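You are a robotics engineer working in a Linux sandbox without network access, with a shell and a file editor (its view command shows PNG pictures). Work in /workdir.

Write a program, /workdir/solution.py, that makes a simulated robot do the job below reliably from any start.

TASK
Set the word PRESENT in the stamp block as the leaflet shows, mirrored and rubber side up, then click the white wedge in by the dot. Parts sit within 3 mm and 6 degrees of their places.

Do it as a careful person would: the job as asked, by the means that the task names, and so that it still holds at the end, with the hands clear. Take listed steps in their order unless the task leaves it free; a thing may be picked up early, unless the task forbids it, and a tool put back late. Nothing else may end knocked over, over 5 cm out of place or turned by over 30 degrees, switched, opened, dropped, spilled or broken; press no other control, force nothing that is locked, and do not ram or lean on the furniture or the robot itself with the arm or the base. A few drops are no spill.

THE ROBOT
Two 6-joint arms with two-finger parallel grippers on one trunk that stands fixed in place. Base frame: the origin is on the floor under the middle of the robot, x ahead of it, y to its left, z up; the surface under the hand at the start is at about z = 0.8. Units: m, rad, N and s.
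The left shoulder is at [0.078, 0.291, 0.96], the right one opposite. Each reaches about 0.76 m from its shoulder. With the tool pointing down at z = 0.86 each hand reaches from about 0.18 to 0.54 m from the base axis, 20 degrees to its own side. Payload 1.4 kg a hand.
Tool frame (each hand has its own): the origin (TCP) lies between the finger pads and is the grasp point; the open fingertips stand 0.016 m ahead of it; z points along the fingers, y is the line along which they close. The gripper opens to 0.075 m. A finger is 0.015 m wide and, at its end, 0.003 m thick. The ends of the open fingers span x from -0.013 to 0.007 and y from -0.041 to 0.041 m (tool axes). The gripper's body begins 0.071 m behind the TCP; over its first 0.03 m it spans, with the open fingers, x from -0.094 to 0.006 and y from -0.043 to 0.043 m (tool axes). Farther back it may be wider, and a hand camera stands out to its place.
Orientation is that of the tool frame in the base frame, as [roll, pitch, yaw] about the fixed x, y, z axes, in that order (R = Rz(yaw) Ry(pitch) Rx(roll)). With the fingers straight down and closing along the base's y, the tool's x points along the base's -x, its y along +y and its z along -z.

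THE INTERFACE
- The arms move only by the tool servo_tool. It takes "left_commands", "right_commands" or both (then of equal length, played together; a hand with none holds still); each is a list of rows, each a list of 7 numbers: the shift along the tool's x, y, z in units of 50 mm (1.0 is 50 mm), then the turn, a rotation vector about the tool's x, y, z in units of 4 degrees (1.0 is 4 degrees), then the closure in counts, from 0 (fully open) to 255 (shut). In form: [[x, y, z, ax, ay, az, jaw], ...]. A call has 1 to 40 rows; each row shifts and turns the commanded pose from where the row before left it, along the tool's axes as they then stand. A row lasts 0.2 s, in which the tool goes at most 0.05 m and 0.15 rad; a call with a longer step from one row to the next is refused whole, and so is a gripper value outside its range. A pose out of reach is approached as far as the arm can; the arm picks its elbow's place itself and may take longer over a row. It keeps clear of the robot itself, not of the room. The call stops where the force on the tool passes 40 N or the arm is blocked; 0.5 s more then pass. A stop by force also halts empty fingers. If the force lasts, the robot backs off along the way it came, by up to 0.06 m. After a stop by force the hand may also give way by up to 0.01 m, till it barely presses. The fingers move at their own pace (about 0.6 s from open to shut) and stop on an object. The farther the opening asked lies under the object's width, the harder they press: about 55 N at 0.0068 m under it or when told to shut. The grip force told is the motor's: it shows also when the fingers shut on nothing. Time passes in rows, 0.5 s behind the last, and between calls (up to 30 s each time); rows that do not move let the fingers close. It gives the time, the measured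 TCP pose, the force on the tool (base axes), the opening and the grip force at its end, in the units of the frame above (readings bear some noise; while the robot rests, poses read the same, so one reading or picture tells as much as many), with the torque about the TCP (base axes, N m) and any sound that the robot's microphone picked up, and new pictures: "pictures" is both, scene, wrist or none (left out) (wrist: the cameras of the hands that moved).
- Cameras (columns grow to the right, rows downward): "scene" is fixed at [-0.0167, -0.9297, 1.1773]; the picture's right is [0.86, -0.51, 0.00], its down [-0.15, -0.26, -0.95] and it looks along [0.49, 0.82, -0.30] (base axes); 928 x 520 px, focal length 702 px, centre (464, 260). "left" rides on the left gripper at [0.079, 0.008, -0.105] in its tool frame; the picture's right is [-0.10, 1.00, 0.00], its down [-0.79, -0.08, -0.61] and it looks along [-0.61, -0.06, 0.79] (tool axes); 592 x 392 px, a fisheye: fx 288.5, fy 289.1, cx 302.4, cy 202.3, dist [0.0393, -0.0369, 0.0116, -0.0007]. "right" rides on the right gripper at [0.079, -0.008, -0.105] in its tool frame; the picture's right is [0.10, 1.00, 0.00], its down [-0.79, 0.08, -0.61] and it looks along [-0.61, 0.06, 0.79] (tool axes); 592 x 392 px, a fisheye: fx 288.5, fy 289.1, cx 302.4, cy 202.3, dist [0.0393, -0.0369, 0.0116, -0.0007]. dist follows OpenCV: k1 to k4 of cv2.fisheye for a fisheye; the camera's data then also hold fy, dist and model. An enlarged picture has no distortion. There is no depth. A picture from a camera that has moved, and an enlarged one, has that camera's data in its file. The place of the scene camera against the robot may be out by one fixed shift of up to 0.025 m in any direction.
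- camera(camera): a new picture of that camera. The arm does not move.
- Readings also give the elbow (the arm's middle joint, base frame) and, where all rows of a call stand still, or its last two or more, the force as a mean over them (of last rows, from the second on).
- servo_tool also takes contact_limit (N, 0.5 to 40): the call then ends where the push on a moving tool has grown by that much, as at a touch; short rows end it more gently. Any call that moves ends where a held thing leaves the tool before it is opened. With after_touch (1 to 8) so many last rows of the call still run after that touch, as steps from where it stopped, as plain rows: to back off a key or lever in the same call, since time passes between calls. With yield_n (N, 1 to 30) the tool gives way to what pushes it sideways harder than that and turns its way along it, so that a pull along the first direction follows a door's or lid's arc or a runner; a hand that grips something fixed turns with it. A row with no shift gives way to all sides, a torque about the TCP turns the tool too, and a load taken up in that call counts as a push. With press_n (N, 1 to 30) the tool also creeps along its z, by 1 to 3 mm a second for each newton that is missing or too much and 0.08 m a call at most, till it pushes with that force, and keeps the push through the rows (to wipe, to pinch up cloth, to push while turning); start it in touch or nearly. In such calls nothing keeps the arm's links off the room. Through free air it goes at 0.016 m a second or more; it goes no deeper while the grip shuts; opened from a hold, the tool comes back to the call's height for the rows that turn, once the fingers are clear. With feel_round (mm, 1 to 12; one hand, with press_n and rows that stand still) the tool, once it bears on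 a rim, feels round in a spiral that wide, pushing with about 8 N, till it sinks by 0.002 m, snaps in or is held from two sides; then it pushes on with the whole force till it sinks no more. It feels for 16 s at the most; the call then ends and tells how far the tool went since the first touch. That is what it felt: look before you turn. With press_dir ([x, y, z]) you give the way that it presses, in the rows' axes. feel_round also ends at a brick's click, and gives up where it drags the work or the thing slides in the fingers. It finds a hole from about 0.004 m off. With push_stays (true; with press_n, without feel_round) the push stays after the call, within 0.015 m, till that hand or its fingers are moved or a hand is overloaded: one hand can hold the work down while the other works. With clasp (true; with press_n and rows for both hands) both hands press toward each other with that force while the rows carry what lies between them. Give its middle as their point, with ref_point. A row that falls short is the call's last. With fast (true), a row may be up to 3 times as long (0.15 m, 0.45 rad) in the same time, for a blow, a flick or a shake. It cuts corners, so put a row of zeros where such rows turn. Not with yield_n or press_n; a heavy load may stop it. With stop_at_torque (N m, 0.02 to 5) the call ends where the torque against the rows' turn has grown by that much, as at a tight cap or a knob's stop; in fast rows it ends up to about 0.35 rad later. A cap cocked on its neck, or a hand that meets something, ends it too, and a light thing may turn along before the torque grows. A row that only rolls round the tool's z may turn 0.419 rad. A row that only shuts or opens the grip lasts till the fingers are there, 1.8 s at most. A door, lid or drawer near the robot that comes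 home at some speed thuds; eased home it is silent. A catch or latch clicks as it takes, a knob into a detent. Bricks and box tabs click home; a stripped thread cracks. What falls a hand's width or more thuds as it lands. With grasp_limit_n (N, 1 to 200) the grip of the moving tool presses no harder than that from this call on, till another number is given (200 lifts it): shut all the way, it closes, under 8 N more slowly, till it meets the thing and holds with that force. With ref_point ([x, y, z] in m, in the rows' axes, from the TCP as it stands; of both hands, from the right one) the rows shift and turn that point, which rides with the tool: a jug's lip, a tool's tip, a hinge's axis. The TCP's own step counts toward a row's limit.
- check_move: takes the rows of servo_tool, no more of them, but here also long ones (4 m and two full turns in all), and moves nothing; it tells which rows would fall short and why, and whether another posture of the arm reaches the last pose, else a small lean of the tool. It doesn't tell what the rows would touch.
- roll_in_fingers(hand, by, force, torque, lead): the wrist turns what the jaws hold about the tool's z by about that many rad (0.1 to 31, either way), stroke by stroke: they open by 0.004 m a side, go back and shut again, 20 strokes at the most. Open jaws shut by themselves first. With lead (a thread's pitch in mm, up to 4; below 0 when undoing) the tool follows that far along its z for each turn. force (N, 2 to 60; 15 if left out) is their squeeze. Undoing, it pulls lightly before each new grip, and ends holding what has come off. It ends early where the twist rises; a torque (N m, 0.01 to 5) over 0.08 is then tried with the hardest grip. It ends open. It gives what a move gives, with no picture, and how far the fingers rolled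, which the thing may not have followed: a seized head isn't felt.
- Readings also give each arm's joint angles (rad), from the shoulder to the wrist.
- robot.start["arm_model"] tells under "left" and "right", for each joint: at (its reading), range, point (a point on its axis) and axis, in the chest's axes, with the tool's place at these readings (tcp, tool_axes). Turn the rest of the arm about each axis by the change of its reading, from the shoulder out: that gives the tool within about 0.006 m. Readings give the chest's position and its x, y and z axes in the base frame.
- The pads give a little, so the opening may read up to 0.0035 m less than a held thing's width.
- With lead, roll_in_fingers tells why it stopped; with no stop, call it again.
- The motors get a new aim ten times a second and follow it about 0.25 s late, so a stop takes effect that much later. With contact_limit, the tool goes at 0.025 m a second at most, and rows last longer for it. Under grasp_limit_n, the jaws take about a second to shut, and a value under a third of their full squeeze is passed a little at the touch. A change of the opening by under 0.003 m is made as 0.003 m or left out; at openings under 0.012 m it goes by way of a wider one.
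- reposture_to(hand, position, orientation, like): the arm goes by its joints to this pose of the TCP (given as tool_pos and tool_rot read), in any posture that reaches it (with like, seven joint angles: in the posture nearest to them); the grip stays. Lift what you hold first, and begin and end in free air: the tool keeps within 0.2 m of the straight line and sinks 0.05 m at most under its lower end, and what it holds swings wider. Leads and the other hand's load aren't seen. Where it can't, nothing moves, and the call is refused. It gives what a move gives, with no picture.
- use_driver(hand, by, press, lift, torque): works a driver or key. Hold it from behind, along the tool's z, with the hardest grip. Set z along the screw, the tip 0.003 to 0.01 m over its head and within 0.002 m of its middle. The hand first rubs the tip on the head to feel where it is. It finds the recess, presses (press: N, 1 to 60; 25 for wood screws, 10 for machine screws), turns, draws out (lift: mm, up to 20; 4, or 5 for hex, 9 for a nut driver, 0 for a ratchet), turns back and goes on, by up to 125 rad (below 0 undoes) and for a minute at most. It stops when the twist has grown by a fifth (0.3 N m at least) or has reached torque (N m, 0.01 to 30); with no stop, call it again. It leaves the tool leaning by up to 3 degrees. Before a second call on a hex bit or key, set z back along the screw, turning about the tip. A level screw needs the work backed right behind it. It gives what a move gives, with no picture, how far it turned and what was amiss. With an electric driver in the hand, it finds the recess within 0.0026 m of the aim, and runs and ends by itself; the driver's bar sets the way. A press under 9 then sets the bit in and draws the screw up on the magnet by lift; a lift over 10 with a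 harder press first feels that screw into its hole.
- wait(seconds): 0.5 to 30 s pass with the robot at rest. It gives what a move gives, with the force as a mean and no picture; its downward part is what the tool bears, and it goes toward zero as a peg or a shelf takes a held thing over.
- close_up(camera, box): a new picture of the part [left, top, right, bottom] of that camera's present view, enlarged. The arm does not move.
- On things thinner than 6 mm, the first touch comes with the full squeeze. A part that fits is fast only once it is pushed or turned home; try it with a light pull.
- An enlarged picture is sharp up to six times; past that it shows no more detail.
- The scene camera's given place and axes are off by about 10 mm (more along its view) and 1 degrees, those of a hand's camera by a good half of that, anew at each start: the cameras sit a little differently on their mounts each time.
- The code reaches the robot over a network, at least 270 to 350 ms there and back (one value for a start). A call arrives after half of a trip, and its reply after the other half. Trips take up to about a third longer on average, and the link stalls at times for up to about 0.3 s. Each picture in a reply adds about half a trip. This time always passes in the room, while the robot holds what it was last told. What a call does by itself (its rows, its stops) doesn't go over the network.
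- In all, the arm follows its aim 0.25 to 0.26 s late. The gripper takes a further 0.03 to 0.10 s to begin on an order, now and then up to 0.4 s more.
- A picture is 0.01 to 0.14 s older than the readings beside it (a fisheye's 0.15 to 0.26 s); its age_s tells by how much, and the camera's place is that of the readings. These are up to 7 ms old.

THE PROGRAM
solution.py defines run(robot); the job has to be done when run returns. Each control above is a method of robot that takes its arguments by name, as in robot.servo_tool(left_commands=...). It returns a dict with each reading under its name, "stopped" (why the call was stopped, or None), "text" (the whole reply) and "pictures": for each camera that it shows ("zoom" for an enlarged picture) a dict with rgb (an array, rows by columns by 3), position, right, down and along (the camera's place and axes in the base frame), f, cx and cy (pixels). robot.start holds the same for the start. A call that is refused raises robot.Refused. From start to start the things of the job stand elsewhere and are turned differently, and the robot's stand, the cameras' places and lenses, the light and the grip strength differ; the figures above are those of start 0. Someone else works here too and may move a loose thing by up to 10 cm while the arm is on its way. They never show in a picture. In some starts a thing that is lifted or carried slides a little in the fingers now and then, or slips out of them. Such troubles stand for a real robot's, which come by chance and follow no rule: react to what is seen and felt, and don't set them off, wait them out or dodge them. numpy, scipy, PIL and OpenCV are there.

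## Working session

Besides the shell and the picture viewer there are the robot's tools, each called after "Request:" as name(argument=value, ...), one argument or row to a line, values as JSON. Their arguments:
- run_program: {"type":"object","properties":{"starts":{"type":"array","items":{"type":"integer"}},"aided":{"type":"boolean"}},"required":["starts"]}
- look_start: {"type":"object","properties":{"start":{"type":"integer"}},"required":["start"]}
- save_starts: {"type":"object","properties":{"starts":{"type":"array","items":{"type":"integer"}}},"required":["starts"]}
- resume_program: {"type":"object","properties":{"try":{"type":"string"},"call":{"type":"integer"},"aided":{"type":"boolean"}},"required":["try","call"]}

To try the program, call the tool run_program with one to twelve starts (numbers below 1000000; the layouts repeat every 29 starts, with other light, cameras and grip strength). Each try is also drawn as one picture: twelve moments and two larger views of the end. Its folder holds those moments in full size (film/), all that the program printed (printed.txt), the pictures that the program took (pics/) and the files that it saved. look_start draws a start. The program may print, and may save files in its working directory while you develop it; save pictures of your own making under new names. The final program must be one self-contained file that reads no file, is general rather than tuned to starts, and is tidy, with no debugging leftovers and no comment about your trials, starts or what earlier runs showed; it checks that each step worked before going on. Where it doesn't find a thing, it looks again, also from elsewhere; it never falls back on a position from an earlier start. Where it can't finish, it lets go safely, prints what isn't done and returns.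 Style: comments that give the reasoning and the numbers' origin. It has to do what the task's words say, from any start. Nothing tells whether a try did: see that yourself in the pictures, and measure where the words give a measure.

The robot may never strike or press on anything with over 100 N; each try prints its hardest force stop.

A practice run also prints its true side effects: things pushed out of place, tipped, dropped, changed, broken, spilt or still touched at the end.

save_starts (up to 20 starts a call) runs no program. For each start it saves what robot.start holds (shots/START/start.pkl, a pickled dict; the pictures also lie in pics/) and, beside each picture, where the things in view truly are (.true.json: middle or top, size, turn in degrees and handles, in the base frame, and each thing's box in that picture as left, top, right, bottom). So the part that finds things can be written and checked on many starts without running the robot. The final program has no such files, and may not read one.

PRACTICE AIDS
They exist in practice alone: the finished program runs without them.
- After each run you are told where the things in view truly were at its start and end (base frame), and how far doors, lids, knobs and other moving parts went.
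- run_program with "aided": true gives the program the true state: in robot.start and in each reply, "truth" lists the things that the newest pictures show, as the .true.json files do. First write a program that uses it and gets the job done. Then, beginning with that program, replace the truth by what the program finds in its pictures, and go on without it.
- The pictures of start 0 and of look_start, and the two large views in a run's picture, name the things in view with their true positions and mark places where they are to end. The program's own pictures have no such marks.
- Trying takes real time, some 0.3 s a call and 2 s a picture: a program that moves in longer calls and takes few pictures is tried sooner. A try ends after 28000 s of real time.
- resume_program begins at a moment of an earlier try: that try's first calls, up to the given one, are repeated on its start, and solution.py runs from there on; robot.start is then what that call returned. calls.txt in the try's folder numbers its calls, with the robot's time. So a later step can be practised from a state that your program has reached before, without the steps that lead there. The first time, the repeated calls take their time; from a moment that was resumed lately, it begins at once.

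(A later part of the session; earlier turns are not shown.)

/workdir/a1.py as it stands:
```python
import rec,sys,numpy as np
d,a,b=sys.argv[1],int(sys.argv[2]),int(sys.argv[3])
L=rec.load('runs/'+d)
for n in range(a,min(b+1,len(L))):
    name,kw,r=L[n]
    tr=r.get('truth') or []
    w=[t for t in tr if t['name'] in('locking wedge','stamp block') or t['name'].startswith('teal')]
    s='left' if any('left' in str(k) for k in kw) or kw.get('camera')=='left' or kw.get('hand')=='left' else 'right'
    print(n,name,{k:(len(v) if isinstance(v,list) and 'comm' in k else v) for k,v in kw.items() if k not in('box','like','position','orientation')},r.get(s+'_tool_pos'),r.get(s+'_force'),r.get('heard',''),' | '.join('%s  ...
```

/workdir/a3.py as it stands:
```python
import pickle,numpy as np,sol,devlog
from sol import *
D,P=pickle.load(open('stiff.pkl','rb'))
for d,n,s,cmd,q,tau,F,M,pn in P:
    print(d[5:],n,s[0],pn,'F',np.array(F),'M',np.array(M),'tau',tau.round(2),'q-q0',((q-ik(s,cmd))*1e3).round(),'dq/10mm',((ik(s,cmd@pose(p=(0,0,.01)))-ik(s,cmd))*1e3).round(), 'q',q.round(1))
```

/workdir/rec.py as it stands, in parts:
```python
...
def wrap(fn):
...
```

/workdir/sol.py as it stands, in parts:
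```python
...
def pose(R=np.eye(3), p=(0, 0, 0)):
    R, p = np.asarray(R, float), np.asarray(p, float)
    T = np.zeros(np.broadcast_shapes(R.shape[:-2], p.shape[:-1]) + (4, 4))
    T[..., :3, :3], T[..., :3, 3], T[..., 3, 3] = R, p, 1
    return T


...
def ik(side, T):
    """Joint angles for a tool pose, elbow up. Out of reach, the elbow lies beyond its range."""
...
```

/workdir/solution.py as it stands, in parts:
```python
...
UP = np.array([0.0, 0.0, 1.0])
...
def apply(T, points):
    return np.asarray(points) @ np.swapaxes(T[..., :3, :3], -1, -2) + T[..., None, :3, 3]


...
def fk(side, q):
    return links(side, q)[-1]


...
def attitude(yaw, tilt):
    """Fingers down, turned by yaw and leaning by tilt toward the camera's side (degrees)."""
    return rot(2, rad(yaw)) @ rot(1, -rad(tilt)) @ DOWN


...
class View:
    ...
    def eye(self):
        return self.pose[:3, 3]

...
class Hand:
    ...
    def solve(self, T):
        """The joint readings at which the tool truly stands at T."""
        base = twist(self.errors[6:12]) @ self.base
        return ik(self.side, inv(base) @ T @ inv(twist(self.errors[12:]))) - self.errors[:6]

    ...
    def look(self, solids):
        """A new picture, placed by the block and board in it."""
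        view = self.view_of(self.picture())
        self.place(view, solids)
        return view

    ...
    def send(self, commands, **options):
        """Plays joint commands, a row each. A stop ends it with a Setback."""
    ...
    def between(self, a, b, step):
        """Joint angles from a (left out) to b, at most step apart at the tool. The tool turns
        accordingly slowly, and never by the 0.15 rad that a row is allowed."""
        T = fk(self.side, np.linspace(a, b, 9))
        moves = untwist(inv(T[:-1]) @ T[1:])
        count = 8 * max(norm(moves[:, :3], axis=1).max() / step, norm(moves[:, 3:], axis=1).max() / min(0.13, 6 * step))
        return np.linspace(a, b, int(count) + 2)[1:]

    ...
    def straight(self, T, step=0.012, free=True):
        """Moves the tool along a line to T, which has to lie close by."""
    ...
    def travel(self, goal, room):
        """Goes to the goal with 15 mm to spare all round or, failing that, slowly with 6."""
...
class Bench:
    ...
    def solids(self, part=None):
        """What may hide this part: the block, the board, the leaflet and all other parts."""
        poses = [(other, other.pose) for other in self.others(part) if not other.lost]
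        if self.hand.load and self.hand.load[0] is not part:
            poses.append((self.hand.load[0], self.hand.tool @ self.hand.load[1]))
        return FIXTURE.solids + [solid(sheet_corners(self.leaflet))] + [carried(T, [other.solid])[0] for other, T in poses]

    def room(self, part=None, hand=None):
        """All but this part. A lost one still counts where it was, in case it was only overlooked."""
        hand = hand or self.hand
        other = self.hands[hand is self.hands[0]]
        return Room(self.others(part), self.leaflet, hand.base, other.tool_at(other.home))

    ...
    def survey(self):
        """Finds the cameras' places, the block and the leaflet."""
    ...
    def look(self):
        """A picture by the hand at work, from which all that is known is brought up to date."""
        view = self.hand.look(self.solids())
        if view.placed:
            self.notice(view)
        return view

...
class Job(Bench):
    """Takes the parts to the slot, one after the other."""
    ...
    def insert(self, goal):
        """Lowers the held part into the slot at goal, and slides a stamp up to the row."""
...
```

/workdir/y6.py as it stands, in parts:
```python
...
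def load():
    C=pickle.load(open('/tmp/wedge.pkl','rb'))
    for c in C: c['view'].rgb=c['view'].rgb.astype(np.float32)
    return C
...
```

```bash
cd /workdir && python3 a3.py | grep -E "^012" | head -40; python3 a1.py 012_start6 412 432; grep -n "" runs/012_start6/log.txt | sed -n '/press/,+25p' | head -60
```

```text
012_start10 458 r 16 F [ 2.5 -2.  12.1] M [0.   0.08 0.01] tau [-1.46 -5.89 -3.63 -0.55  0.23  0.1 ] q-q0 [  1.  -5.  62. -70.  22.  -2.] dq/10mm [  1.   4.  32. -36.  -0.   1.] q [0.4 0.9 1.  1.2 0.1 1.9]
012_start10 459 r 23 F [-1.1 -5.  20.4] M [-0.04  0.07  0.01] tau [-1.97 -9.42 -4.74  0.26  0.46 -0.05] q-q0 [  -5.  -19.   99. -107.   41.   -1.] dq/10mm [  1.   4.  32. -36.  -0.   1.] q [0.4 0.9 1.  1.2 0.1 1.9]
012_start10 460 r 30 F [-5.5 -7.8 26. ] M [-0.06  0.04  0.05] tau [ -2.16 -11.61  -4.96   1.23   0.68  -0.29] q-q0 [  -9.  -27.  125. -137.   61.   -8.] dq/10mm [  1.   4.  32. -36.  -0.   1.] q [0.4 0.9 1.1 1.1 0.1 1.9]
012_start10 478 r 16 F [-0.7  3.1 15.9] M [ 0.09  0.12 -0.05] tau [ 1.5  -7.68 -4.41 -0.39 -0.4  -0.02] q-q0 [  3. -44.  82. -70. -12.   9.] dq/10mm [ -2.   1.  37. -39.  -0.  -2.] q [ 0.6  1.   0.9  1.3 -0.1 -1.8]
012_start10 479 r 23 F [-4.4  2.3 19.8] M [ 0.16  0.27 -0.02] tau [ 2.02 -9.12 -4.52  0.39 -0.32  0.07] q-q0 [   5.  -64.  129. -113.  -22.   11.] dq/10mm [ -2.   1.  37. -39.  -0.  -2.] q [ 0.6  0.9  1.   1.2 -0.1 -1.8]
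012_start10 480 r 30 F [-8.2  2.3 28.3] M [0.18 0.31 0.01] tau [  2.91 -12.83  -5.96   0.99  -0.53   0.16] q-q0 [   8.  -71.  148. -130.  -30.    9.] dq/10mm [ -2.   1.  37. -39.  -0.  -2.] q [ 0.6  0.9  1.   1.2 -0.1 -1.8]
012_start13 366 r 16 F [ 2.4  0.5 14.2] M [-0.06 -0.01 -0.04] tau [-0.26 -6.06 -3.7  -0.06  0.37  0.1 ] q-q0 [  1. -43.  74. -65.  19.   7.] dq/10mm [ -0.   4.  32. -37.  -0.  -0.] q [0.3 0.8 1.1 1.2 0.  0.8]
012_start15 353 l 16 F [ 1.  -2.9 12.8] M [ 0.07  0.19 -0.03] tau [-0.89 -6.01 -4.03 -0.74  0.19  0.19] q-q0 [ -6.  15.  61. -81.  13.  -7.] dq/10mm [ -1.   9.  25. -33.   0.  -1.] q [-0.7  0.8  1.2  1.1 -0.   1.6]
012_start15 354 l 23 F [-3.  -0.7 20.3] M [ 0.14  0.26 -0.03] tau [-1.16 -8.96 -4.76  0.2   0.41  0.04] q-q0 [ -12.    7.   87. -112.   27.  -12.] dq/10mm [ -1.   9.  25. -33.   0.  -1.] q [-0.7  0.8  1.2  1.1  0.   1.6]
012_start15 355 l 30 F [-7.7  1.6 28.6] M [ 0.19  0.3  -0.02] tau [ -1.58 -12.23  -5.53   1.24   0.7   -0.15] q-q0 [ -22.    9.   97. -127.   52.  -21.] dq/10mm [ -1.   9.  25. -33.   0.  -1.] q [-0.7  0.8  1.2  1.   0.   1.6]
012_start15 373 l 16 F [ 0.1  1.1 12. ] M [0.15 0.05 0.  ] tau [ 0.47 -5.44 -2.75  0.27 -0.26 -0.  ] q-q0 [ -3. -32.  79. -81. -22.  -8.] dq/10mm [ -0.   3.  34. -37.   0.  -0.] q [-0.5  1.   0.9  1.2 -0.  -1.1]
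012_start15 374 l 23 F [ 1.4 -0.3 19.5] M [0.25 0.08 0.01] tau [ 0.29 -9.06 -5.02 -0.09 -0.66 -0.13] q-q0 [  -0.  -38.  100. -101.  -40.   -5.] dq/10mm [ -0.   3.  34. -37.   0.  -0.] q [-0.5  1.   0.9  1.2 -0.1 -1.1]
012_start15 375 l 30 F [-1.6  3.1 27.2] M [0.27 0.11 0.02] tau [  0.8  -12.19  -5.85   0.95  -0.86   0.  ] q-q0 [   3.  -44.  122. -123.  -54.   -3.] dq/10mm [ -0.   3.  34. -37.   0.  -0.] q [-0.5  1.   0.9  1.2 -0.1 -1.1]
012_start15 394 l 16 F [ 2.7 -4.8 13.5] M [0.03 0.17 0.  ] tau [-1.14 -6.64 -4.51 -1.06  0.09  0.19] q-q0 [-10. -22.  67. -74.   3. -10.] dq/10mm [ -0.   3.  33. -37.   0.  -0.] q [-0.7  1.   0.9  1.2 -0.   1.1]
012_start16 386 r 16 F [ 3.5  1.6 13.9] M [-0.14  0.12 -0.04] tau [ 0.22 -6.37 -3.96 -0.41  0.16  0.12] q-q0 [  8. -30.  58. -42.  -0.   9.] dq/10mm [  0.   6.  28. -34.  -0.   0.] q [0.3 1.  0.9 1.2 0.  0.2]
012_start16 387 r 23 F [-2.2 -0.5 20.6] M [-0.08  0.11 -0.01] tau [ 0.05 -8.74 -4.    1.14  0.21  0.01] q-q0 [  9. -44.  89. -71.  -0.  10.] dq/10mm [  0.   6.  28. -34.  -0.   0.] q [0.3 0.9 0.9 1.2 0.  0.2]
012_start16 388 r 30 F [-3.4 -0.5 29.6] M [-0.11  0.16 -0.04] tau [  0.17 -12.56  -5.73   1.66   0.37   0.07] q-q0 [  6. -46.  97. -82.   6.   6.] dq/10mm [  0.   6.  28. -34.  -0.   0.] q [0.3 0.9 0.9 1.2 0.  0.2]
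012_start16 408 r 16 F [ 2.4 -0.9 12.9] M [-0.15  0.01  0.01] tau [-0.71 -5.92 -3.63 -0.34  0.27  0.08] q-q0 [ -0. -22.  85. -86.   9.  -6.] dq/10mm [  1.   4.  33. -37.   0.   1.] q [0.2 0.9 1.  1.2 0.  1.2]
012_start16 409 r 23 F [-1.8 -2.7 20.8] M [-0.16  0.04  0.03] tau [-0.94 -8.95 -4.35  0.77  0.54 -0.11] q-q0 [  -6.  -39.  124. -121.   24.   -4.] dq/10mm [  1.   4.  33. -37.   0.   1.] q [0.2 0.9 1.1 1.2 0.1 1.2]
012_start16 410 r 30 F [-2.5 -4.5 28.4] M [-0.21  0.05 -0.06] tau [ -1.75 -12.21  -5.89   1.08   0.66  -0.06] q-q0 [ -10.  -37.  129. -130.   36.   -9.] dq/10mm [  1.   4.  33. -37.   0.   1.] q [0.2 0.9 1.1 1.2 0.1 1.2]
012_start16 437 r 16 F [ 2.1 -2.2 15.9] M [-0.15  0.05  0.01] tau [-1.25 -7.13 -4.45 -0.43  0.21  0.08] q-q0 [ -0. -18.  41. -50.  -6.  -0.] dq/10mm [  1.   7.  27. -35.   0.   1.] q [0.2 0.8 1.2 1.1 0.  1.7]
012_start19 430 r 16 F [ 3.9  0.3 12.1] M [-0.14 -0.02 -0.03] tau [-0.82 -5.58 -3.7  -0.56  0.18  0.15] q-q0 [ -1.  -9.  78. -83.   3.   4.] dq/10mm [  1.   3.  34. -37.  -0.   1.] q [0.4 0.9 1.  1.2 0.1 0.9]
012_start19 431 r 23 F [ 0.4 -3.3 21.1] M [-0.23  0.01 -0.08] tau [-1.47 -8.95 -4.5   0.75  0.26  0.02] q-q0 [  -3.  -24.  112. -116.   12.    1.] dq/10mm [  1.   3.  34. -37.  -0.   1.] q [0.4 0.9 1.1 1.2 0.1 0.9]
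012_start19 432 r 30 F [-0.9 -4.4 28.4] M [-0.31 -0.06 -0.06] tau [ -1.58 -11.99  -5.8    1.2    0.46  -0.04] q-q0 [  -6.  -30.  132. -136.   22.   -4.] dq/10mm [  1.   3.  34. -37.  -0.   1.] q [0.4 0.9 1.1 1.2 0.1 0.9]
012_start19 451 r 16 F [ 3.5  2.8 13.4] M [-0.14  0.07 -0.04] tau [ 0.26 -6.19 -4.13 -0.67  0.34  0.18] q-q0 [  5.  -9.  37. -49.   4.   4.] dq/10mm [  0.   8.  26. -33.  -0.   0.] q [0.5 0.9 1.  1.2 0.  0.5]
012_start19 452 r 23 F [-1.7 -0.5 21. ] M [-0.18  0.14 -0.04] tau [ 0.16 -8.85 -4.26  0.96  0.45  0.07] q-q0 [  5. -25.  72. -84.   9.   3.] dq/10mm [  0.   8.  26. -33.  -0.   0.] q [0.5 0.9 1.  1.1 0.  0.5]
012_start19 453 r 30 F [-2.1 -2.7 28.3] M [-0.22  0.17  0.02] tau [ -0.56 -11.89  -5.58   1.43   0.36  -0.05] q-q0 [  3. -24.  77. -93.  21.   2.] dq/10mm [  0.   8.  26. -33.  -0.   0.] q [0.5 0.9 1.  1.1 0.  0.5]
012_start19 472 r 16 F [ 4.1  3.1 14.3] M [-0.14  0.05 -0.01] tau [ 0.27 -6.65 -4.49 -0.8   0.36  0.17] q-q0 [  5.  -5.  18. -27.   2.   7.] dq/10mm [  0.   8.  26. -33.  -0.   0.] q [0.5 0.9 1.  1.2 0.  0.5]
012_start19 473 r 23 F [ 1.9  0.5 20.4] M [-0.18  0.11 -0.07] tau [-0.31 -8.97 -5.06  0.11  0.28  0.13] q-q0 [  5. -13.  39. -54.   4.   7.] dq/10mm [  0.   8.  26. -33.  -0.   0.] q [0.5 0.9 1.  1.2 0.  0.5]
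012_start19 474 r 30 F [-2.  -1.2 28.4] M [-0.22  0.2  -0.02] tau [ -0.03 -11.96  -5.73   1.33   0.61   0.06] q-q0 [  2. -23.  63. -77.  21.   5.] dq/10mm [  0.   8.  26. -33.  -0.   0.] q [0.5 0.9 1.  1.1 0.  0.5]
012_start19 492 r 16 F [ 3.2  0.8 12.7] M [-0.1  -0.02 -0.02] tau [-0.44 -5.82 -3.71 -0.44  0.37  0.14] q-q0 [  3. -22.  79. -75.  13.   4.] dq/10mm [  1.   3.  35. -37.   0.   1.] q [0.4 0.9 1.  1.2 0.1 0.9]
012_start22 445 l 16 F [ 0.3 -3.2 13.3] M [0.   0.22 0.01] tau [-1.34 -6.73 -4.14 -0.76  0.27  0.14] q-q0 [ -1. -24.  53. -58.  18.  -4.] dq/10mm [  2.   5.  30. -35.  -0.   2.] q [-0.7  1.   0.9  1.2  0.1  2. ]
012_start27 369 r 16 F [ 4.8 -0.5 13.2] M [-0.07  0.12  0.  ] tau [-0.87 -6.2  -4.04 -0.66  0.09  0.09] q-q0 [  2. -39.  70. -53.   3.  -1.] dq/10mm [  1.   5.  31. -36.  -0.   1.] q [0.2 1.  0.9 1.2 0.1 0.5]
012_start28 382 l 16 F [ 0.3 -1.9 12.5] M [ 0.03  0.18 -0.01] tau [-0.77 -6.13 -3.65 -0.48  0.36  0.11] q-q0 [  4.  -5.  74. -74.  13.   0.] dq/10mm [  1.   5.  31. -36.  -0.   1.] q [-0.6  1.   0.9  1.2  0.1  1.9]
012_start28 383 l 23 F [-4.7 -0.9 20.1] M [-0.03  0.28 -0.04] tau [-1.68 -9.35 -4.55  0.41  0.37 -0.01] q-q0 [  -3.  -15.  107. -107.   32.   -3.] dq/10mm [  1.   5.  31. -36.  -0.   1.] q [-0.6  0.9  1.   1.2  0.1  1.9]
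012_start6 424 r 16 F [ 3.1 -0.8 11.7] M [-0.18  0.16  0.02] tau [-0.95 -6.08 -3.85 -0.89  0.27  0.16] q-q0 [ -3.  11.  59. -59.  11.  -8.] dq/10mm [  2.   5.  29. -35.  -0.   2.] q [0.2 1.  0.8 1.2 0.1 1.9]
012_start6 425 r 23 F [-2.9 -4.3 19.8] M [-0.29  0.3  -0.03] tau [-1.67 -9.43 -4.45  0.52  0.41 -0.01] q-q0 [ -6.  14.  68. -71.  23.  -6.] dq/10mm [  2.   5.  29. -35.  -0.   2.] q [0.2 1.  0.8 1.2 0.1 1.9]
012_start6 426 r 30 F [-11.5  -8.   26.8] M [-0.37  0.37 -0.05] tau [ -1.98 -11.99  -4.16   2.49   0.61  -0.33] q-q0 [ -9.  20.  72. -81.  35.  -8.] dq/10mm [  2.   5.  29. -35.  -0.   2.] q [0.2 1.  0.8 1.2 0.1 1.9]
412 camera {'camera': 'right'} None None  teal l [0.556, -0.105, 0.835] y-90.0 t0 | lockin [0.556, -0.121, 0.835] y-90.0 t0 | stamp  [0.555, -0.06, 0.821] y-90.0 t0
413 close_up {'camera': 'right'} None None  
414 servo_tool {'right_commands': 7} [0.5629, -0.1156, 0.8972] [5.1, 0.3, 0.8]  
415 camera {'camera': 'right'} None None  teal l [0.556, -0.105, 0.835] y-90.0 t0 | lockin [0.556, -0.121, 0.835] y-90.0 t0 | stamp  [0.555, -0.06, 0.821] y-90.0 t0
416 close_up {'camera': 'right'} None None  
417 servo_tool {'right_commands': 16} [0.5252, -0.0307, 0.9161] [-4.5, -2.1, -0.5]  
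418 camera {'camera': 'right'} None None  teal l [0.556, -0.105, 0.835] y-90.0 t0 | lockin [0.556, -0.121, 0.835] y-90.0 t0 | stamp  [0.555, -0.06, 0.821] y-90.0 t0
419 close_up {'camera': 'right'} None None  
420 servo_tool {'right_commands': 16} [0.5592, -0.1183, 0.8829] [-3.6, -0.3, -0.3]  
421 camera {'camera': 'right'} None None  teal l [0.556, -0.105, 0.835] y-90.0 t0 | lockin [0.556, -0.121, 0.835] y-90.0 t0 | stamp  [0.555, -0.06, 0.821] y-90.0 t0
422 servo_tool {'right_commands': 3} [0.5628, -0.1193, 0.8703] [5.3, 1.6, 0.5]  
423 camera {'camera': 'right'} None None  teal l [0.556, -0.105, 0.835] y-90.0 t0 | lockin [0.556, -0.121, 0.835] y-90.0 t0 | stamp  [0.555, -0.06, 0.821] y-90.0 t0
424 servo_tool {'right_commands': 12, 'press_n': 16} [0.5642, -0.1173, 0.8632] [3.1, -0.8, 11.7]  
425 servo_tool {'right_commands': 12, 'press_n': 23} [0.5647, -0.1168, 0.8599] [-2.9, -4.3, 19.8]  
426 servo_tool {'right_commands': 12, 'press_n': 30} [0.5653, -0.1164, 0.857] [-11.5, -8.0, 26.8]  
427 servo_tool {'right_commands': 7} [0.5652, -0.1163, 0.8601] [-9.1, -6.7, 15.4]  
428 servo_tool {'right_commands': 6} [0.5813, -0.1072, 0.8575] [4.6, 0.1, 0.8]  
429 servo_tool {'right_commands': 2} [0.5824, -0.107, 0.858] [4.3, 1.0, 0.8]  
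430 servo_tool {'right_commands': 5} [0.6215, -0.0972, 0.9021] [-7.9, -2.4, -2.2]  
431 reposture_to {'hand': 'right'} [0.602, -0.1025, 0.8647] [-29.5, -6.6, -8.2]  
432 servo_tool {'right_commands': 37} [0.5619, -0.0449, 0.8907] [-4.6, -1.6, -1.0]  
520:[419 746] press 1.8671770988716196 right (0.0 -62.8 26.9) yaw 90 tilt 175
521:[420 755]   follow [-1.  8. 10.  2. -1.  0.] [ 1. -5.  1. -3. -0.  3.] True True
522:[421 755]   place right share 0.80  [-0.8  1.4 -0.6  3.   2.5  6.2]
523:[422 757]   follow [ -3.  21. -30.  19.   1.  -0.] [ 1. -6. -0. -3. -0.  3.] True True
524:[423 757]   place right share 0.77  [-0.5  0.3 -0.8  0.8  1.4  1. ]
525:[423 757]   settle [ 0.8 -1.  -3.4]
526:[423 757]   settle [ 0.8 -1.  -3.4]
527:[424 761] pressed 16 [  2.914 -59.896   8.184] [3.1, -0.8, 11.7] None
528:[425 764] pressed 23 [  3.479 -59.15    4.983] [-2.9, -4.3, 19.8] None
529:[426 768] pressed 30 [  4.133 -58.532   2.184] [-11.5, -8.0, 26.8] None
530:[427 770]   follow [  -0.   -8.  162. -144.    1.   -1.] [ 1. -8.  2. -6. -0.  3.] True False
531:[428] ODD stopped in row 6 (right hand): the force on the tool passed its limit at 40 N (the readings are from after the stop); the commanded pose is now the measured one {'stopped in row 6 (right hand)': 'the force on the tool passed its limit at 40 N (the readings are from after the stop); the commanded pose is now the measured one'}
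532:[428 772] SETBACK the right arm stopped: stopped in row 6 (right hand): the force on the tool passed its limit at 40 N (the readings are from after the stop); the commanded pose is now the measured one
533:[430 776]   follow [  -0.    8.  -29. -179.    0.   -1.] [ 1. -8.  2. -6. -0.  3.] True False
534:[432 785]   follow [ -0.  -2.  23. -17.  -2.   2.] [ 1. -8.  2. -6. -0.  3.] True True
535:[433 785]   place right share 0.28 long [-0.  -1.8  0.1  0.7  0.1  5.5]
536:[434 785] seat T 0.30 rival 0.53 (1.5 61.3 2.7) yaw -90 tilt 5 ERR [1.6 1.3 0.7] dyaw -0 ttilt 0 
537:[435 785] seat N 0.26 rival 0.89 (0.4 41.0 3.2) yaw -90 tilt 0 ERR [0.8 1.  1.2] dyaw 0 ttilt 0 
538:[436 785] seat E 0.30 rival 0.45 (-1.2 22.2 3.0) yaw -90 tilt 0 ERR [-1.4  0.2  1. ] dyaw -0 ttilt 0 
539:[437 785] seat S 0.21 rival 0.42 (1.0 11.5 2.9) yaw -90 tilt 0 ERR [1.2 5.5 0.9] dyaw -0 ttilt 0 
540:[438 785] seat E 0.26 rival 0.42 (-2.3 -9.0 3.0) yaw -90 tilt 0 ERR [-2.7 -0.   1. ] dyaw 0 ttilt 0 
541:[439 785] seat R 0.21 rival 0.42 (-1.9 -31.3 3.0) yaw -90 tilt 0 ERR [-1.9 -4.2  1. ] dyaw 0 ttilt 0 
542:[440 785] seat P 0.19 rival 0.46 (-2.1 -38.0 3.0) yaw -90 tilt 0 ERR [-2.7  7.   1. ] dyaw -0 ttilt 0 
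543:[441 785] seat wedge 0.39 rival 0.38 (0.1 -58.4 4.3) yaw 89 tilt 0 ERR [-0.1  2.7  2.3] dyaw 179 ttilt 0 
544:[442 799]   follow [  3.  -7.   1. -15.  -1.   5.] [ 1. -8. -0. -3.  0.  3.] True True
545:[443 799]   place right share 0.27 long [-0.1 -1.9  0.1  0.7  0.2  4.1]
```

```bash
cd /workdir && cat > a4.py <<'E'
import pickle,numpy as np,sol,devlog
from sol import *
from scipy.optimize import least_squares
D,P=pickle.load(open('stiff.pkl','rb'))
P=[p for p in P if p[0].startswith('runs/012')]
print(len(P))
def res(x,full=False):
    c,off,d=x[:6],x[6:12],x[12:]
    r=[ik(s,cmd@pose(p=(0,0,dd)))-q+c*tau-off for (_,n,s,cmd,q,tau,F,M,pn),dd in zip(P,d)]
    r=np.array(r)
    return r if full else r.ravel()
x=least_squares(res,np.r_[[.0125]*3,[.05]*3,np.zeros(6),[.05]*len(P)],loss='soft_l1',f_scale=.01).x
print('K',1/x[:6],'off',x[6:12]); print((res(x,True)*1e3).std(0))
for p,d,r in zip(P,x[12:],res(x,True)): print(p[0][5:],p[8],'%.0f'%(d*1e3),(r*1e3).round())
E
python3 a4.py; cat state.py devlog.py
```

```text
38
K [ 126.646  131.299 -475.711   78.13    17.509   26.893] off [-0.002 -0.001  0.047 -0.074  0.003  0.005]
[ 3.249 15.424  6.827  2.684  9.251  9.155]
012_start10 16 40 [ -6. -11.   7.   1. -12.   6.]
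012_start10 23 56 [ -3.  -7.   4.  -0. -18.   1.]
012_start10 30 69 [  2.   3.   0.   2. -26.   0.]
012_start10 16 38 [  2.   3.   1.   2. -15. -24.]
012_start10 23 55 [ -1.  28.  -8.  -0.  -0. -26.]
012_start10 30 63 [  2.  15.  -9.  -0.  -4. -23.]
012_start13 16 39 [-2. 23. -2.  1. -1. -9.]
012_start15 16 48 [-2. -7. -2. -4. -6.  7.]
012_start15 23 62 [ 1. -0. -7. -3. -6.  5.]
012_start15 30 74 [  7.  -9.  -2.  -6. -15.   7.]
012_start15 16 45 [ 7. 21.  3.  6.  4.  2.]
012_start15 23 52 [ 3.  6. -1.  2. -1. -6.]
012_start15 30 64 [ 3.  4. -1.  1.  1. -3.]
012_start15 16 39 [ 1. -3.  5.  2. -1. 12.]
012_start16 16 35 [ -4.  11. -12.  -2.   6.  -9.]
012_start16 23 51 [ -5.  28. -17.  -0.   9. -13.]
012_start16 30 58 [ -1.   9. -12.  -0.  12.  -7.]
012_start16 16 45 [-0.  8. -0.  2.  2.  8.]
012_start16 23 61 [ 5. 20. -5.  1.  3.  1.]
012_start16 30 66 [ 3. -1.  1.  0. -2.  7.]
012_start16 16 35 [-5. -3.  6.  2. 15.  1.]
012_start19 16 43 [ 1. -7.  5.  2.  4.  2.]
012_start19 23 58 [-0. -1.  5.  2. -1.  1.]
012_start19 30 67 [ 3. -7.  5.  0.  1.  5.]
012_start19 16 36 [-1. -4.  4.  1. 12. -1.]
012_start19 23 54 [-1. 17. -1.  4. 13. -3.]
012_start19 30 60 [-4.  2.  4.  3. -3. -7.]
012_start19 16 28 [  0. -19.   9.   1.  15.  -5.]
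012_start19 23 41 [ -4. -13.  12.   1.   8.  -6.]
012_start19 30 55 [ 1. -7.  9.  0. 10. -5.]
012_start19 16 41 [-1.  0.  2.  2.  4.  0.]
012_start22 16 37 [-1.  1.  2.  2. -6. 11.]
012_start27 16 36 [ -3.  19. -14.  -2.  -1.   3.]
012_start28 16 44 [-4. -7. -2. -4.  4.  4.]
012_start28 23 59 [ -2.  -3.  -7.  -5. -14.   4.]
012_start6 16 40 [  3. -22.  -5.  -7.   0.  15.]
012_start6 23 50 [  2. -38.   2.  -4.  -4.   9.]
012_start6 30 63 [  5. -44.  12.  -3.  -5.   1.]
"""state.get(run,n,old) -> Job (of the present sol.py) in the state that the recorded try had after call n"""
import rec,devlog,importlib,pickle,os,sol,numpy as np
def get(run,n,old=None):
    old=old or 'sol_'+run[:3]
    f='/tmp/state_%s_%d.pkl'%(run,n)
    g='/workdir/runs/%s/dbg/states.pkl'%run
    if not os.path.exists(f) and os.path.exists(g):
        g=open(g,'rb'); best=None
        while True:
            try: d=pickle.load(g)
            except EOFError: break
            if d['n']<=n: best=d
        best['start']=rec.decode(pickle.load(open('/workdir/runs/%s/rec.pkl'%run,'rb'))[2]); pickle.dump(best,open(f,'wb'))
    if not os.path.exists(f):
        O=importlib.import_module(old); r=rec.Replay('/workdir/runs/'+run,n); devlog.QUIET[0]=True; JS=[]; oj=O.Job
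        O.Job=lambda r:(JS.append(oj(r)),JS[-1])[1]
        import contextlib,io
        with contextlib.redirect_stdout(io.StringIO()):
            try: O.run(r) if int(run[:3])>10 else O.Job(r).do()
            except r.End as e: pass
            except O.Setback: pass
        devlog.QUIET[0]=False; J=JS[0]; O.Job=oj
        hs=[{k:v for k,v in vars(h).items() if k not in('robot','load')} for h in J.hands]
        d=dict(hands=hs,load=[h.load and (J.parts.index(h.load[0]),h.load[1]) for h in J.hands],cur=J.hands.index(J.hand),leaflet=J.leaflet,
               parts=[{k:getattr(p,k) for k in('pose','lost','detail','seated')} for p in J.parts],start=r.start,true=dict(rec.TRUE))
        pickle.dump(d,open(f,'wb'))
    d=pickle.load(open(f,'rb')); rec.TRUE.update(d['true'])
    class R: start=d['start']
    J=sol.Job(R)
    for p,v in zip(J.parts,d['parts']): vars(p).update(v)
    for h,v,l in zip(J.hands,d['hands'],d['load']): vars(h).update(v); h.load=l and (J.parts[l[0]],l[1])
    J.hand=J.hands[d['cur']]; J.leaflet=d['leaflet']
    return J
import numpy as np,cv2,os,rec
np.set_printoptions(precision=3,suppress=True,linewidth=200)
S=None; N=[0]; QUIET=[False]; DIR=['dbg']
def sol():
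    if S: return S
    import sol; return vars(sol)
def log(*a):
    if a==('RECOVER',): a+=(__import__('sys').exc_info()[1],)
    if not QUIET[0]: print('[%d %.0f]'%(rec.NOW[0],rec.NOW[1]),*a)
    if S and a[0] in('SETBACK','RECOVER','inspect','destination','press','check','load'):
        import sys,pickle; J=sys._getframe(1).f_locals['self']
        hs=[{k:v for k,v in vars(h).items() if k not in('robot','load','reply')} for h in J.hands]
        d=dict(hands=hs,load=[h.load and (J.parts.index(h.load[0]),h.load[1]) for h in J.hands],cur=J.hands.index(J.hand),leaflet=J.leaflet,
               parts=[{k:getattr(p,k) for k in('pose','lost','detail','seated')} for p in J.parts],true=dict(rec.TRUE),n=rec.NOW[0],kind=a[0])
        os.makedirs(DIR[0],exist_ok=True)
        with open(DIR[0]+'/states.pkl','ab') as f: pickle.dump(d,f)
def describe(T,part=None):
    yaw,tilt=np.degrees(np.arctan2(T[1,0],T[0,0])),np.degrees(np.arccos(T[2,2].clip(-1,1)))
    s='(%.1f %.1f %.1f) yaw %.0f tilt %.0f'%(*(T[:3,3]*1e3),yaw,tilt)
    if part is not None and rec.TRUE.get('B') is not None:
        B,by=rec.TRUE['B']; a=np.radians(-90-by); R=np.array([[np.cos(a),-np.sin(a),0],[np.sin(a),np.cos(a),0],[0,0,1]])
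        tt=[(R@(np.array(t['centre'])-B),t) for t in rec.TRUE['all'] if t['name'].startswith(part.colour+' letter' if part.colour else 'locking')]
        if tt:
            c,t=min(tt,key=lambda p:np.linalg.norm(p[0]-T[:3,3])); s+=' ERR %s dyaw %.0f ttilt %d'%(((T[:3,3]-c)*1e3).round(1),(yaw-t['yaw']-np.degrees(a)+180)%360-180,t['tilt'])
    return s
def show(V,part,T,size=.028,px=280):
    if QUIET[0]: return ''
    s=sol(); c=V.pixels(T[None,:3,3])[0]; r=V.scale(T[:3,3])*size*1e3; k=px/2/r
    im=cv2.warpAffine(V.rgb,np.array([[k,0,px/2-k*c[0]],[0,k,px/2-k*c[1]]]),(px,px),flags=cv2.INTER_CUBIC).clip(0,255).astype(np.uint8)[:,:,::-1].copy()
    for u in V.pixels(s['apply'](T,part.edges[s['shown_edges'](V,part,T,[])[0],:3])): cv2.circle(im,tuple(int(a*16) for a in (u-c)*k+px/2),16,(255,0,255),-1,cv2.LINE_AA,4)
    F=s['FIXTURE']; P=F.edges[np.isin(F.names,('slot','rim')),:3]
    for u in V.pixels(P[V.sees(P,F.solids)]): cv2.circle(im,tuple(int(a*16) for a in np.clip((u-c)*k+px/2,-99,999)),14,(0,255,0),-1,cv2.LINE_AA,4)
    os.makedirs(DIR[0],exist_ok=True)
    import sys,pickle; fr=sys._getframe(1); J=fr.f_locals.get('self')
    with open(DIR[0]+'/cases.pkl','ab') as f: pickle.dump(dict(n=rec.NOW[0],kind=fr.f_code.co_name,name=part.name,colour=part.colour,T=T,pose=V.pose,fingers=V.fingers,board=V.board_colour,tool=J.hand.tool,side=J.hand.side,held=J.hand.load and J.hand.load[1],prior=part.pose,solids=J.solids(part),base=J.hand.base),f)
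    cv2.imwrite('%s/%04d.jpg'%(DIR[0],rec.NOW[0]),im); return ''
```

```bash
cd /workdir && cat > exp1.py <<'E'
import sys
sys.path.insert(0,'/workdir')
import sol_012 as S, rec, devlog, pickle
from sol_012 import *
def jac(side,q,tip):
    P=apply(fk(side,q+1e-6*np.eye(6)),[tip])[:,0]; return (P-apply(fk(side,q),[tip])).T/1e-6
def go(robot):
    job=Job(robot); job.survey(); hand=job.hand
    out=[]
    K=np.array([80,80,80,40,10,10.])
    tip=np.array([0.006,0,0.016])
    for yaw,tilt in ((-15,15),(-45,5)):
        R=attitude(yaw,tilt); top=np.array([0,0.078,0.0]); tool=pose(R,top-R@tip)
        hand.jaw=0.0
        hand.travel(hand.solve(pose(p=0.03*UP)@tool),job.room()); hand.look(job.solids())
        hand.straight(pose(p=0.01*UP)@tool); hand.look(job.solids())
        hand.straight(pose(p=-0.002*UP)@tool,0.006,False)
        c0=hand.command.copy(); J=jac(hand.side,hand.joints,tip)
        for F in ((0,0,0),(0,0,-5),(0,0,-10),(0,0,-15),(3,0,-15),(-3,0,-15),(0,3,-15),(0,-3,-15),(0,0,-20),(0,0,-25),(0,0,-15),(0,0,-5),(0,0,0)):
            c=c0+J.T@np.array(F,float)/K
            try: hand.send([*hand.between(hand.command,c,0.012),c,c])
            except Setback as e: print('STOP',e); break
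            r=hand.reply; s=hand.side
            print(F,r[s+'_force'],r[s+'_torque'],(apply(hand.tool,[tip])[0]*1e3).round(1),((c-hand.joints)*1e3).round(),hand.in_step,flush=True)
            out.append((s,c,hand.joints,r[s+'_force'],r[s+'_torque']))
        hand.straight(pose(p=0.03*UP)@tool)
        pickle.dump(out,open('press.pkl','wb'))
run=rec.wrap(go)
E
cp exp1.py solution.py
```

```text
(no output)
```

Request:
run_program(
  starts=[6,15,19],
  aided=true,
)

```text
start 6: the program ran to its end; ended at 26 s after 12 calls; force stops 1, the hardest at 40 N; side effects: none; picture: runs/013_start6/film.png
truly, at the start (base frame, m): orange letter stamp middle [0.498, -0.18, 0.821], turned 68.0 degrees; blue letter stamp middle [0.613, -0.271, 0.821], turned -151.0 degrees; red letter stamp middle [0.424, -0.1, 0.821], turned 136.0 degrees; green letter stamp middle [0.423, -0.284, 0.821], turned 75.0 degrees; red letter stamp middle [0.543, 0.138, 0.821], turned 57.0 degrees; yellow letter stamp middle [0.47, 0.001, 0.821], turned -130.0 degrees; teal letter stamp middle [0.507, 0.099, 0.821], turned 152.0 degrees; locking wedge middle [0.572, -0.212, 0.816], turned -32.0 degrees; stamp leaflet middle [0.501, -0.543, 0.933], turned -95.0 degrees; purple letter stamp middle [0.465, 0.13, 0.821], turned -78.0 degrees; pink letter stamp middle [0.463, -0.06, 0.821], turned -95.0 degrees; type board middle [0.525, -0.06, 0.808], turned -90.0 degrees; stamp block middle [0.555, -0.06, 0.821], turned -90.0 degrees
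truly, at the end (base frame, m): orange letter stamp middle [0.505, -0.185, 0.821], turned 67.0 degrees; blue letter stamp middle [0.618, -0.277, 0.821], turned -151.0 degrees; red letter stamp middle [0.432, -0.104, 0.821], turned 135.0 degrees; green letter stamp middle [0.428, -0.288, 0.821], turned 74.0 degrees; red letter stamp middle [0.554, 0.133, 0.821], turned 56.0 degrees; yellow letter stamp middle [0.479, -0.003, 0.821], turned -131.0 degrees; teal letter stamp middle [0.517, 0.094, 0.821], turned 152.0 degrees; locking wedge middle [0.578, -0.218, 0.816], turned -33.0 degrees; purple letter stamp middle [0.475, 0.126, 0.821], turned -79.0 degrees; pink letter stamp middle [0.471, -0.064, 0.821], turned -96.0 degrees; type board middle [0.533, -0.065, 0.808], turned -91.0 degrees; stamp block middle [0.563, -0.065, 0.821], turned -91.0 degrees; gesso jar lid middle [0.688, 0.152, 0.807], turned -90.0 degrees; gesso jar middle [0.738, 0.072, 0.843], turned -90.0 degrees; spare spray head middle [0.765, 0.17, 0.808], turned -94.0 degrees; butterfly tissue middle [0.775, 0.225, 0.801], its own corners [[0.679, 0.295, 0.8], [0.774, 0.102, 0.8], [0.856, 0.15, 0.806], [0.858, 0.295, 0.8]], 100% lying open
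.follow(path, step)
           ~~~~~~~~~~~^^^^^^^^^^^^
  File "/workdir/sol_012.py", line 1234, in follow
    self.send([*commands[1:-1], *self.between(*commands[-2:], 0.008), commands[-1]])
    ~~~~~~~~~^^^^^^^^^^^^^^^^^^^^^^^^^^^^^^^^^^^^^^^^^^^^^^^^^^^^^^^^^^^^^^^^^^^^^^^
  File "/workdir/sol_012.py", line 1196, in send
    raise Setback(f"the {self.side} arm stopped: {self.reply['stopped']}")
sol_012.Setback: the left arm stopped: stopped in row 12 (left hand): the force on the tool passed its limit at 40 N (the readings are from after the stop); the commanded pose is now the measured one

sol_012.Setback: the left arm stopped: stopped in row 12 (left hand): the force on the tool passed its limit at 40 N (the readings are from after the stop); the commanded pose is now the measured one
real 35 s, cpu 6 s, 371 MB

start 15: the program ran to its end; ended at 87 s after 49 calls; force stops 0; side effects: none; picture: runs/013_start15/film.png
truly, at the start (base frame, m): orange letter stamp middle [0.42, -0.045, 0.821], turned -82.0 degrees; blue letter stamp middle [0.558, -0.058, 0.811], turned -79.0 degrees; red letter stamp middle [0.397, 0.013, 0.821], turned -106.0 degrees; green letter stamp middle [0.399, -0.081, 0.821], turned 108.0 degrees; red letter stamp middle [0.49, 0.244, 0.821], turned -53.0 degrees; yellow letter stamp middle [0.356, 0.125, 0.821], turned -1.0 degrees; teal letter stamp middle [0.42, 0.225, 0.821], turned -97.0 degrees; locking wedge middle [0.485, -0.042, 0.819], turned -86.0 degrees; purple letter stamp middle [0.365, 0.28, 0.821], turned -78.0 degrees; stamp leaflet middle [0.394, -0.392, 0.933], turned -86.0 degrees; pink letter stamp middle [0.363, 0.09, 0.821], turned -95.0 degrees; type board middle [0.425, 0.09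, 0.808], turned -90.0 degrees; stamp block middle [0.455, 0.09, 0.821], turned -90.0 degrees; round brush middle [0.39, -0.685, 0.804], turned 95.0 degrees; gesso jar lid middle [0.588, 0.302, 0.807], turned -90.0 degrees; gesso jar middle [0.638, 0.222, 0.843], turned -90.0 degrees
truly, at the end (base frame, m): orange letter stamp middle [0.42, -0.045, 0.821], turned -82.0 degrees; blue letter stamp middle [0.558, -0.058, 0.811], turned -79.0 degrees; red letter stamp middle [0.397, 0.013, 0.821], turned -106.0 degrees; green letter stamp middle [0.399, -0.081, 0.821], turned 108.0 degrees; red letter stamp middle [0.49, 0.244, 0.821], turned -53.0 degrees; yellow letter stamp middle [0.356, 0.125, 0.821], turned -1.0 degrees; teal letter stamp middle [0.42, 0.225, 0.821], turned -97.0 degrees; locking wedge middle [0.485, -0.042, 0.819], turned -86.0 degrees; stamp block middle [0.455, 0.091, 0.821], turned -90.0 degrees; type board middle [0.425, 0.09, 0.808], turned -90.0 degrees; pink letter stamp middle [0.363, 0.09, 0.821], turned -95.0 degrees; purple letter stamp middle [0.365, 0.28, 0.821], turned -78.0 degrees; gesso jar middle [0.638, 0.222, 0.843], turned -90.0 degrees; gesso jar lid middle [0.588, 0.302, 0.807], turned -90.0 degrees; stamp leaflet middle [0.394, -0.392, 0.933], turned -86.0 degrees; pen cap middle [0.677, 0.289, 0.807], turned 92.0 degrees
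[49 87]   follow [ 3. -0.  1.  0.  1.  3.] [ 1. -0. -2.  1. -1. -0.] True True
real 130 s, cpu 8 s, 371 MB

start 19: the program ran to its end; ended at 88 s after 49 calls; force stops 0; side effects: none; picture: runs/013_start19/film.png
truly, at the start (base frame, m): orange letter stamp middle [0.435, -0.139, 0.821], turned 41.0 degrees; blue letter stamp middle [0.49, -0.261, 0.81], turned -31.0 degrees; red letter stamp middle [0.393, -0.086, 0.821], turned 12.0 degrees; green letter stamp middle [0.306, -0.238, 0.812], turned -13.0 degrees; red letter stamp middle [0.488, 0.202, 0.821], turned 111.0 degrees; yellow letter stamp middle [0.388, 0.031, 0.821], turned 171.0 degrees; teal letter stamp middle [0.437, 0.112, 0.821], turned -2.0 degrees; locking wedge middle [0.513, -0.15, 0.816], turned -139.0 degrees; purple letter stamp middle [0.365, 0.18, 0.821], turned -78.0 degrees; stamp leaflet middle [0.44, -0.519, 0.933], turned -93.0 degrees; pink letter stamp middle [0.363, -0.01, 0.821], turned -95.0 degrees; felt pen middle [0.609, -0.273, 0.806], turned -6.0 degrees; type board middle [0.425, -0.01, 0.808], turned -90.0 degrees; stamp block middle [0.455, -0.01, 0.821], turned -90.0 degrees; felt pen cap middle [0.616, -0.22, 0.806], turned -6.0 degrees; crumpled paper towel middle [0.633, -0.509, 0.818], its own corners [[0.614, -0.477, 0.804], [0.605, -0.525, 0.809], [0.67, -0.519, 0.804], [0.673, -0.489, 0.824]], 41% lying open
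truly, at the end (base frame, m): orange letter stamp middle [0.435, -0.139, 0.821], turned 41.0 degrees; blue letter stamp middle [0.49, -0.261, 0.81], turned -31.0 degrees; red letter stamp middle [0.393, -0.086, 0.821], turned 12.0 degrees; green letter stamp middle [0.306, -0.238, 0.812], turned -13.0 degrees; red letter stamp middle [0.488, 0.202, 0.821], turned 111.0 degrees; yellow letter stamp middle [0.388, 0.031, 0.821], turned 171.0 degrees; teal letter stamp middle [0.437, 0.112, 0.821], turned -2.0 degrees; locking wedge middle [0.513, -0.15, 0.816], turned -139.0 degrees; stamp block middle [0.455, -0.01, 0.821], turned -90.0 degrees; type board middle [0.425, -0.01, 0.808], turned -90.0 degrees; pink letter stamp middle [0.363, -0.01, 0.821], turned -95.0 degrees; purple letter stamp middle [0.365, 0.18, 0.821], turned -78.0 degrees; gesso jar middle [0.638, 0.122, 0.843], turned -90.0 degrees; gesso jar lid middle [0.588, 0.202, 0.807], turned -90.0 degrees; pen cap middle [0.677, 0.189, 0.807], turned 92.0 degrees; spare spray head middle [0.665, 0.22, 0.808], turned -94.0 degrees
[49 88]   follow [  2.   2. -12.   7.  -1.  -2.] [-1. -1. -2.  1.  1. -1.] True True
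real 128 s, cpu 8 s, 371 MB
```

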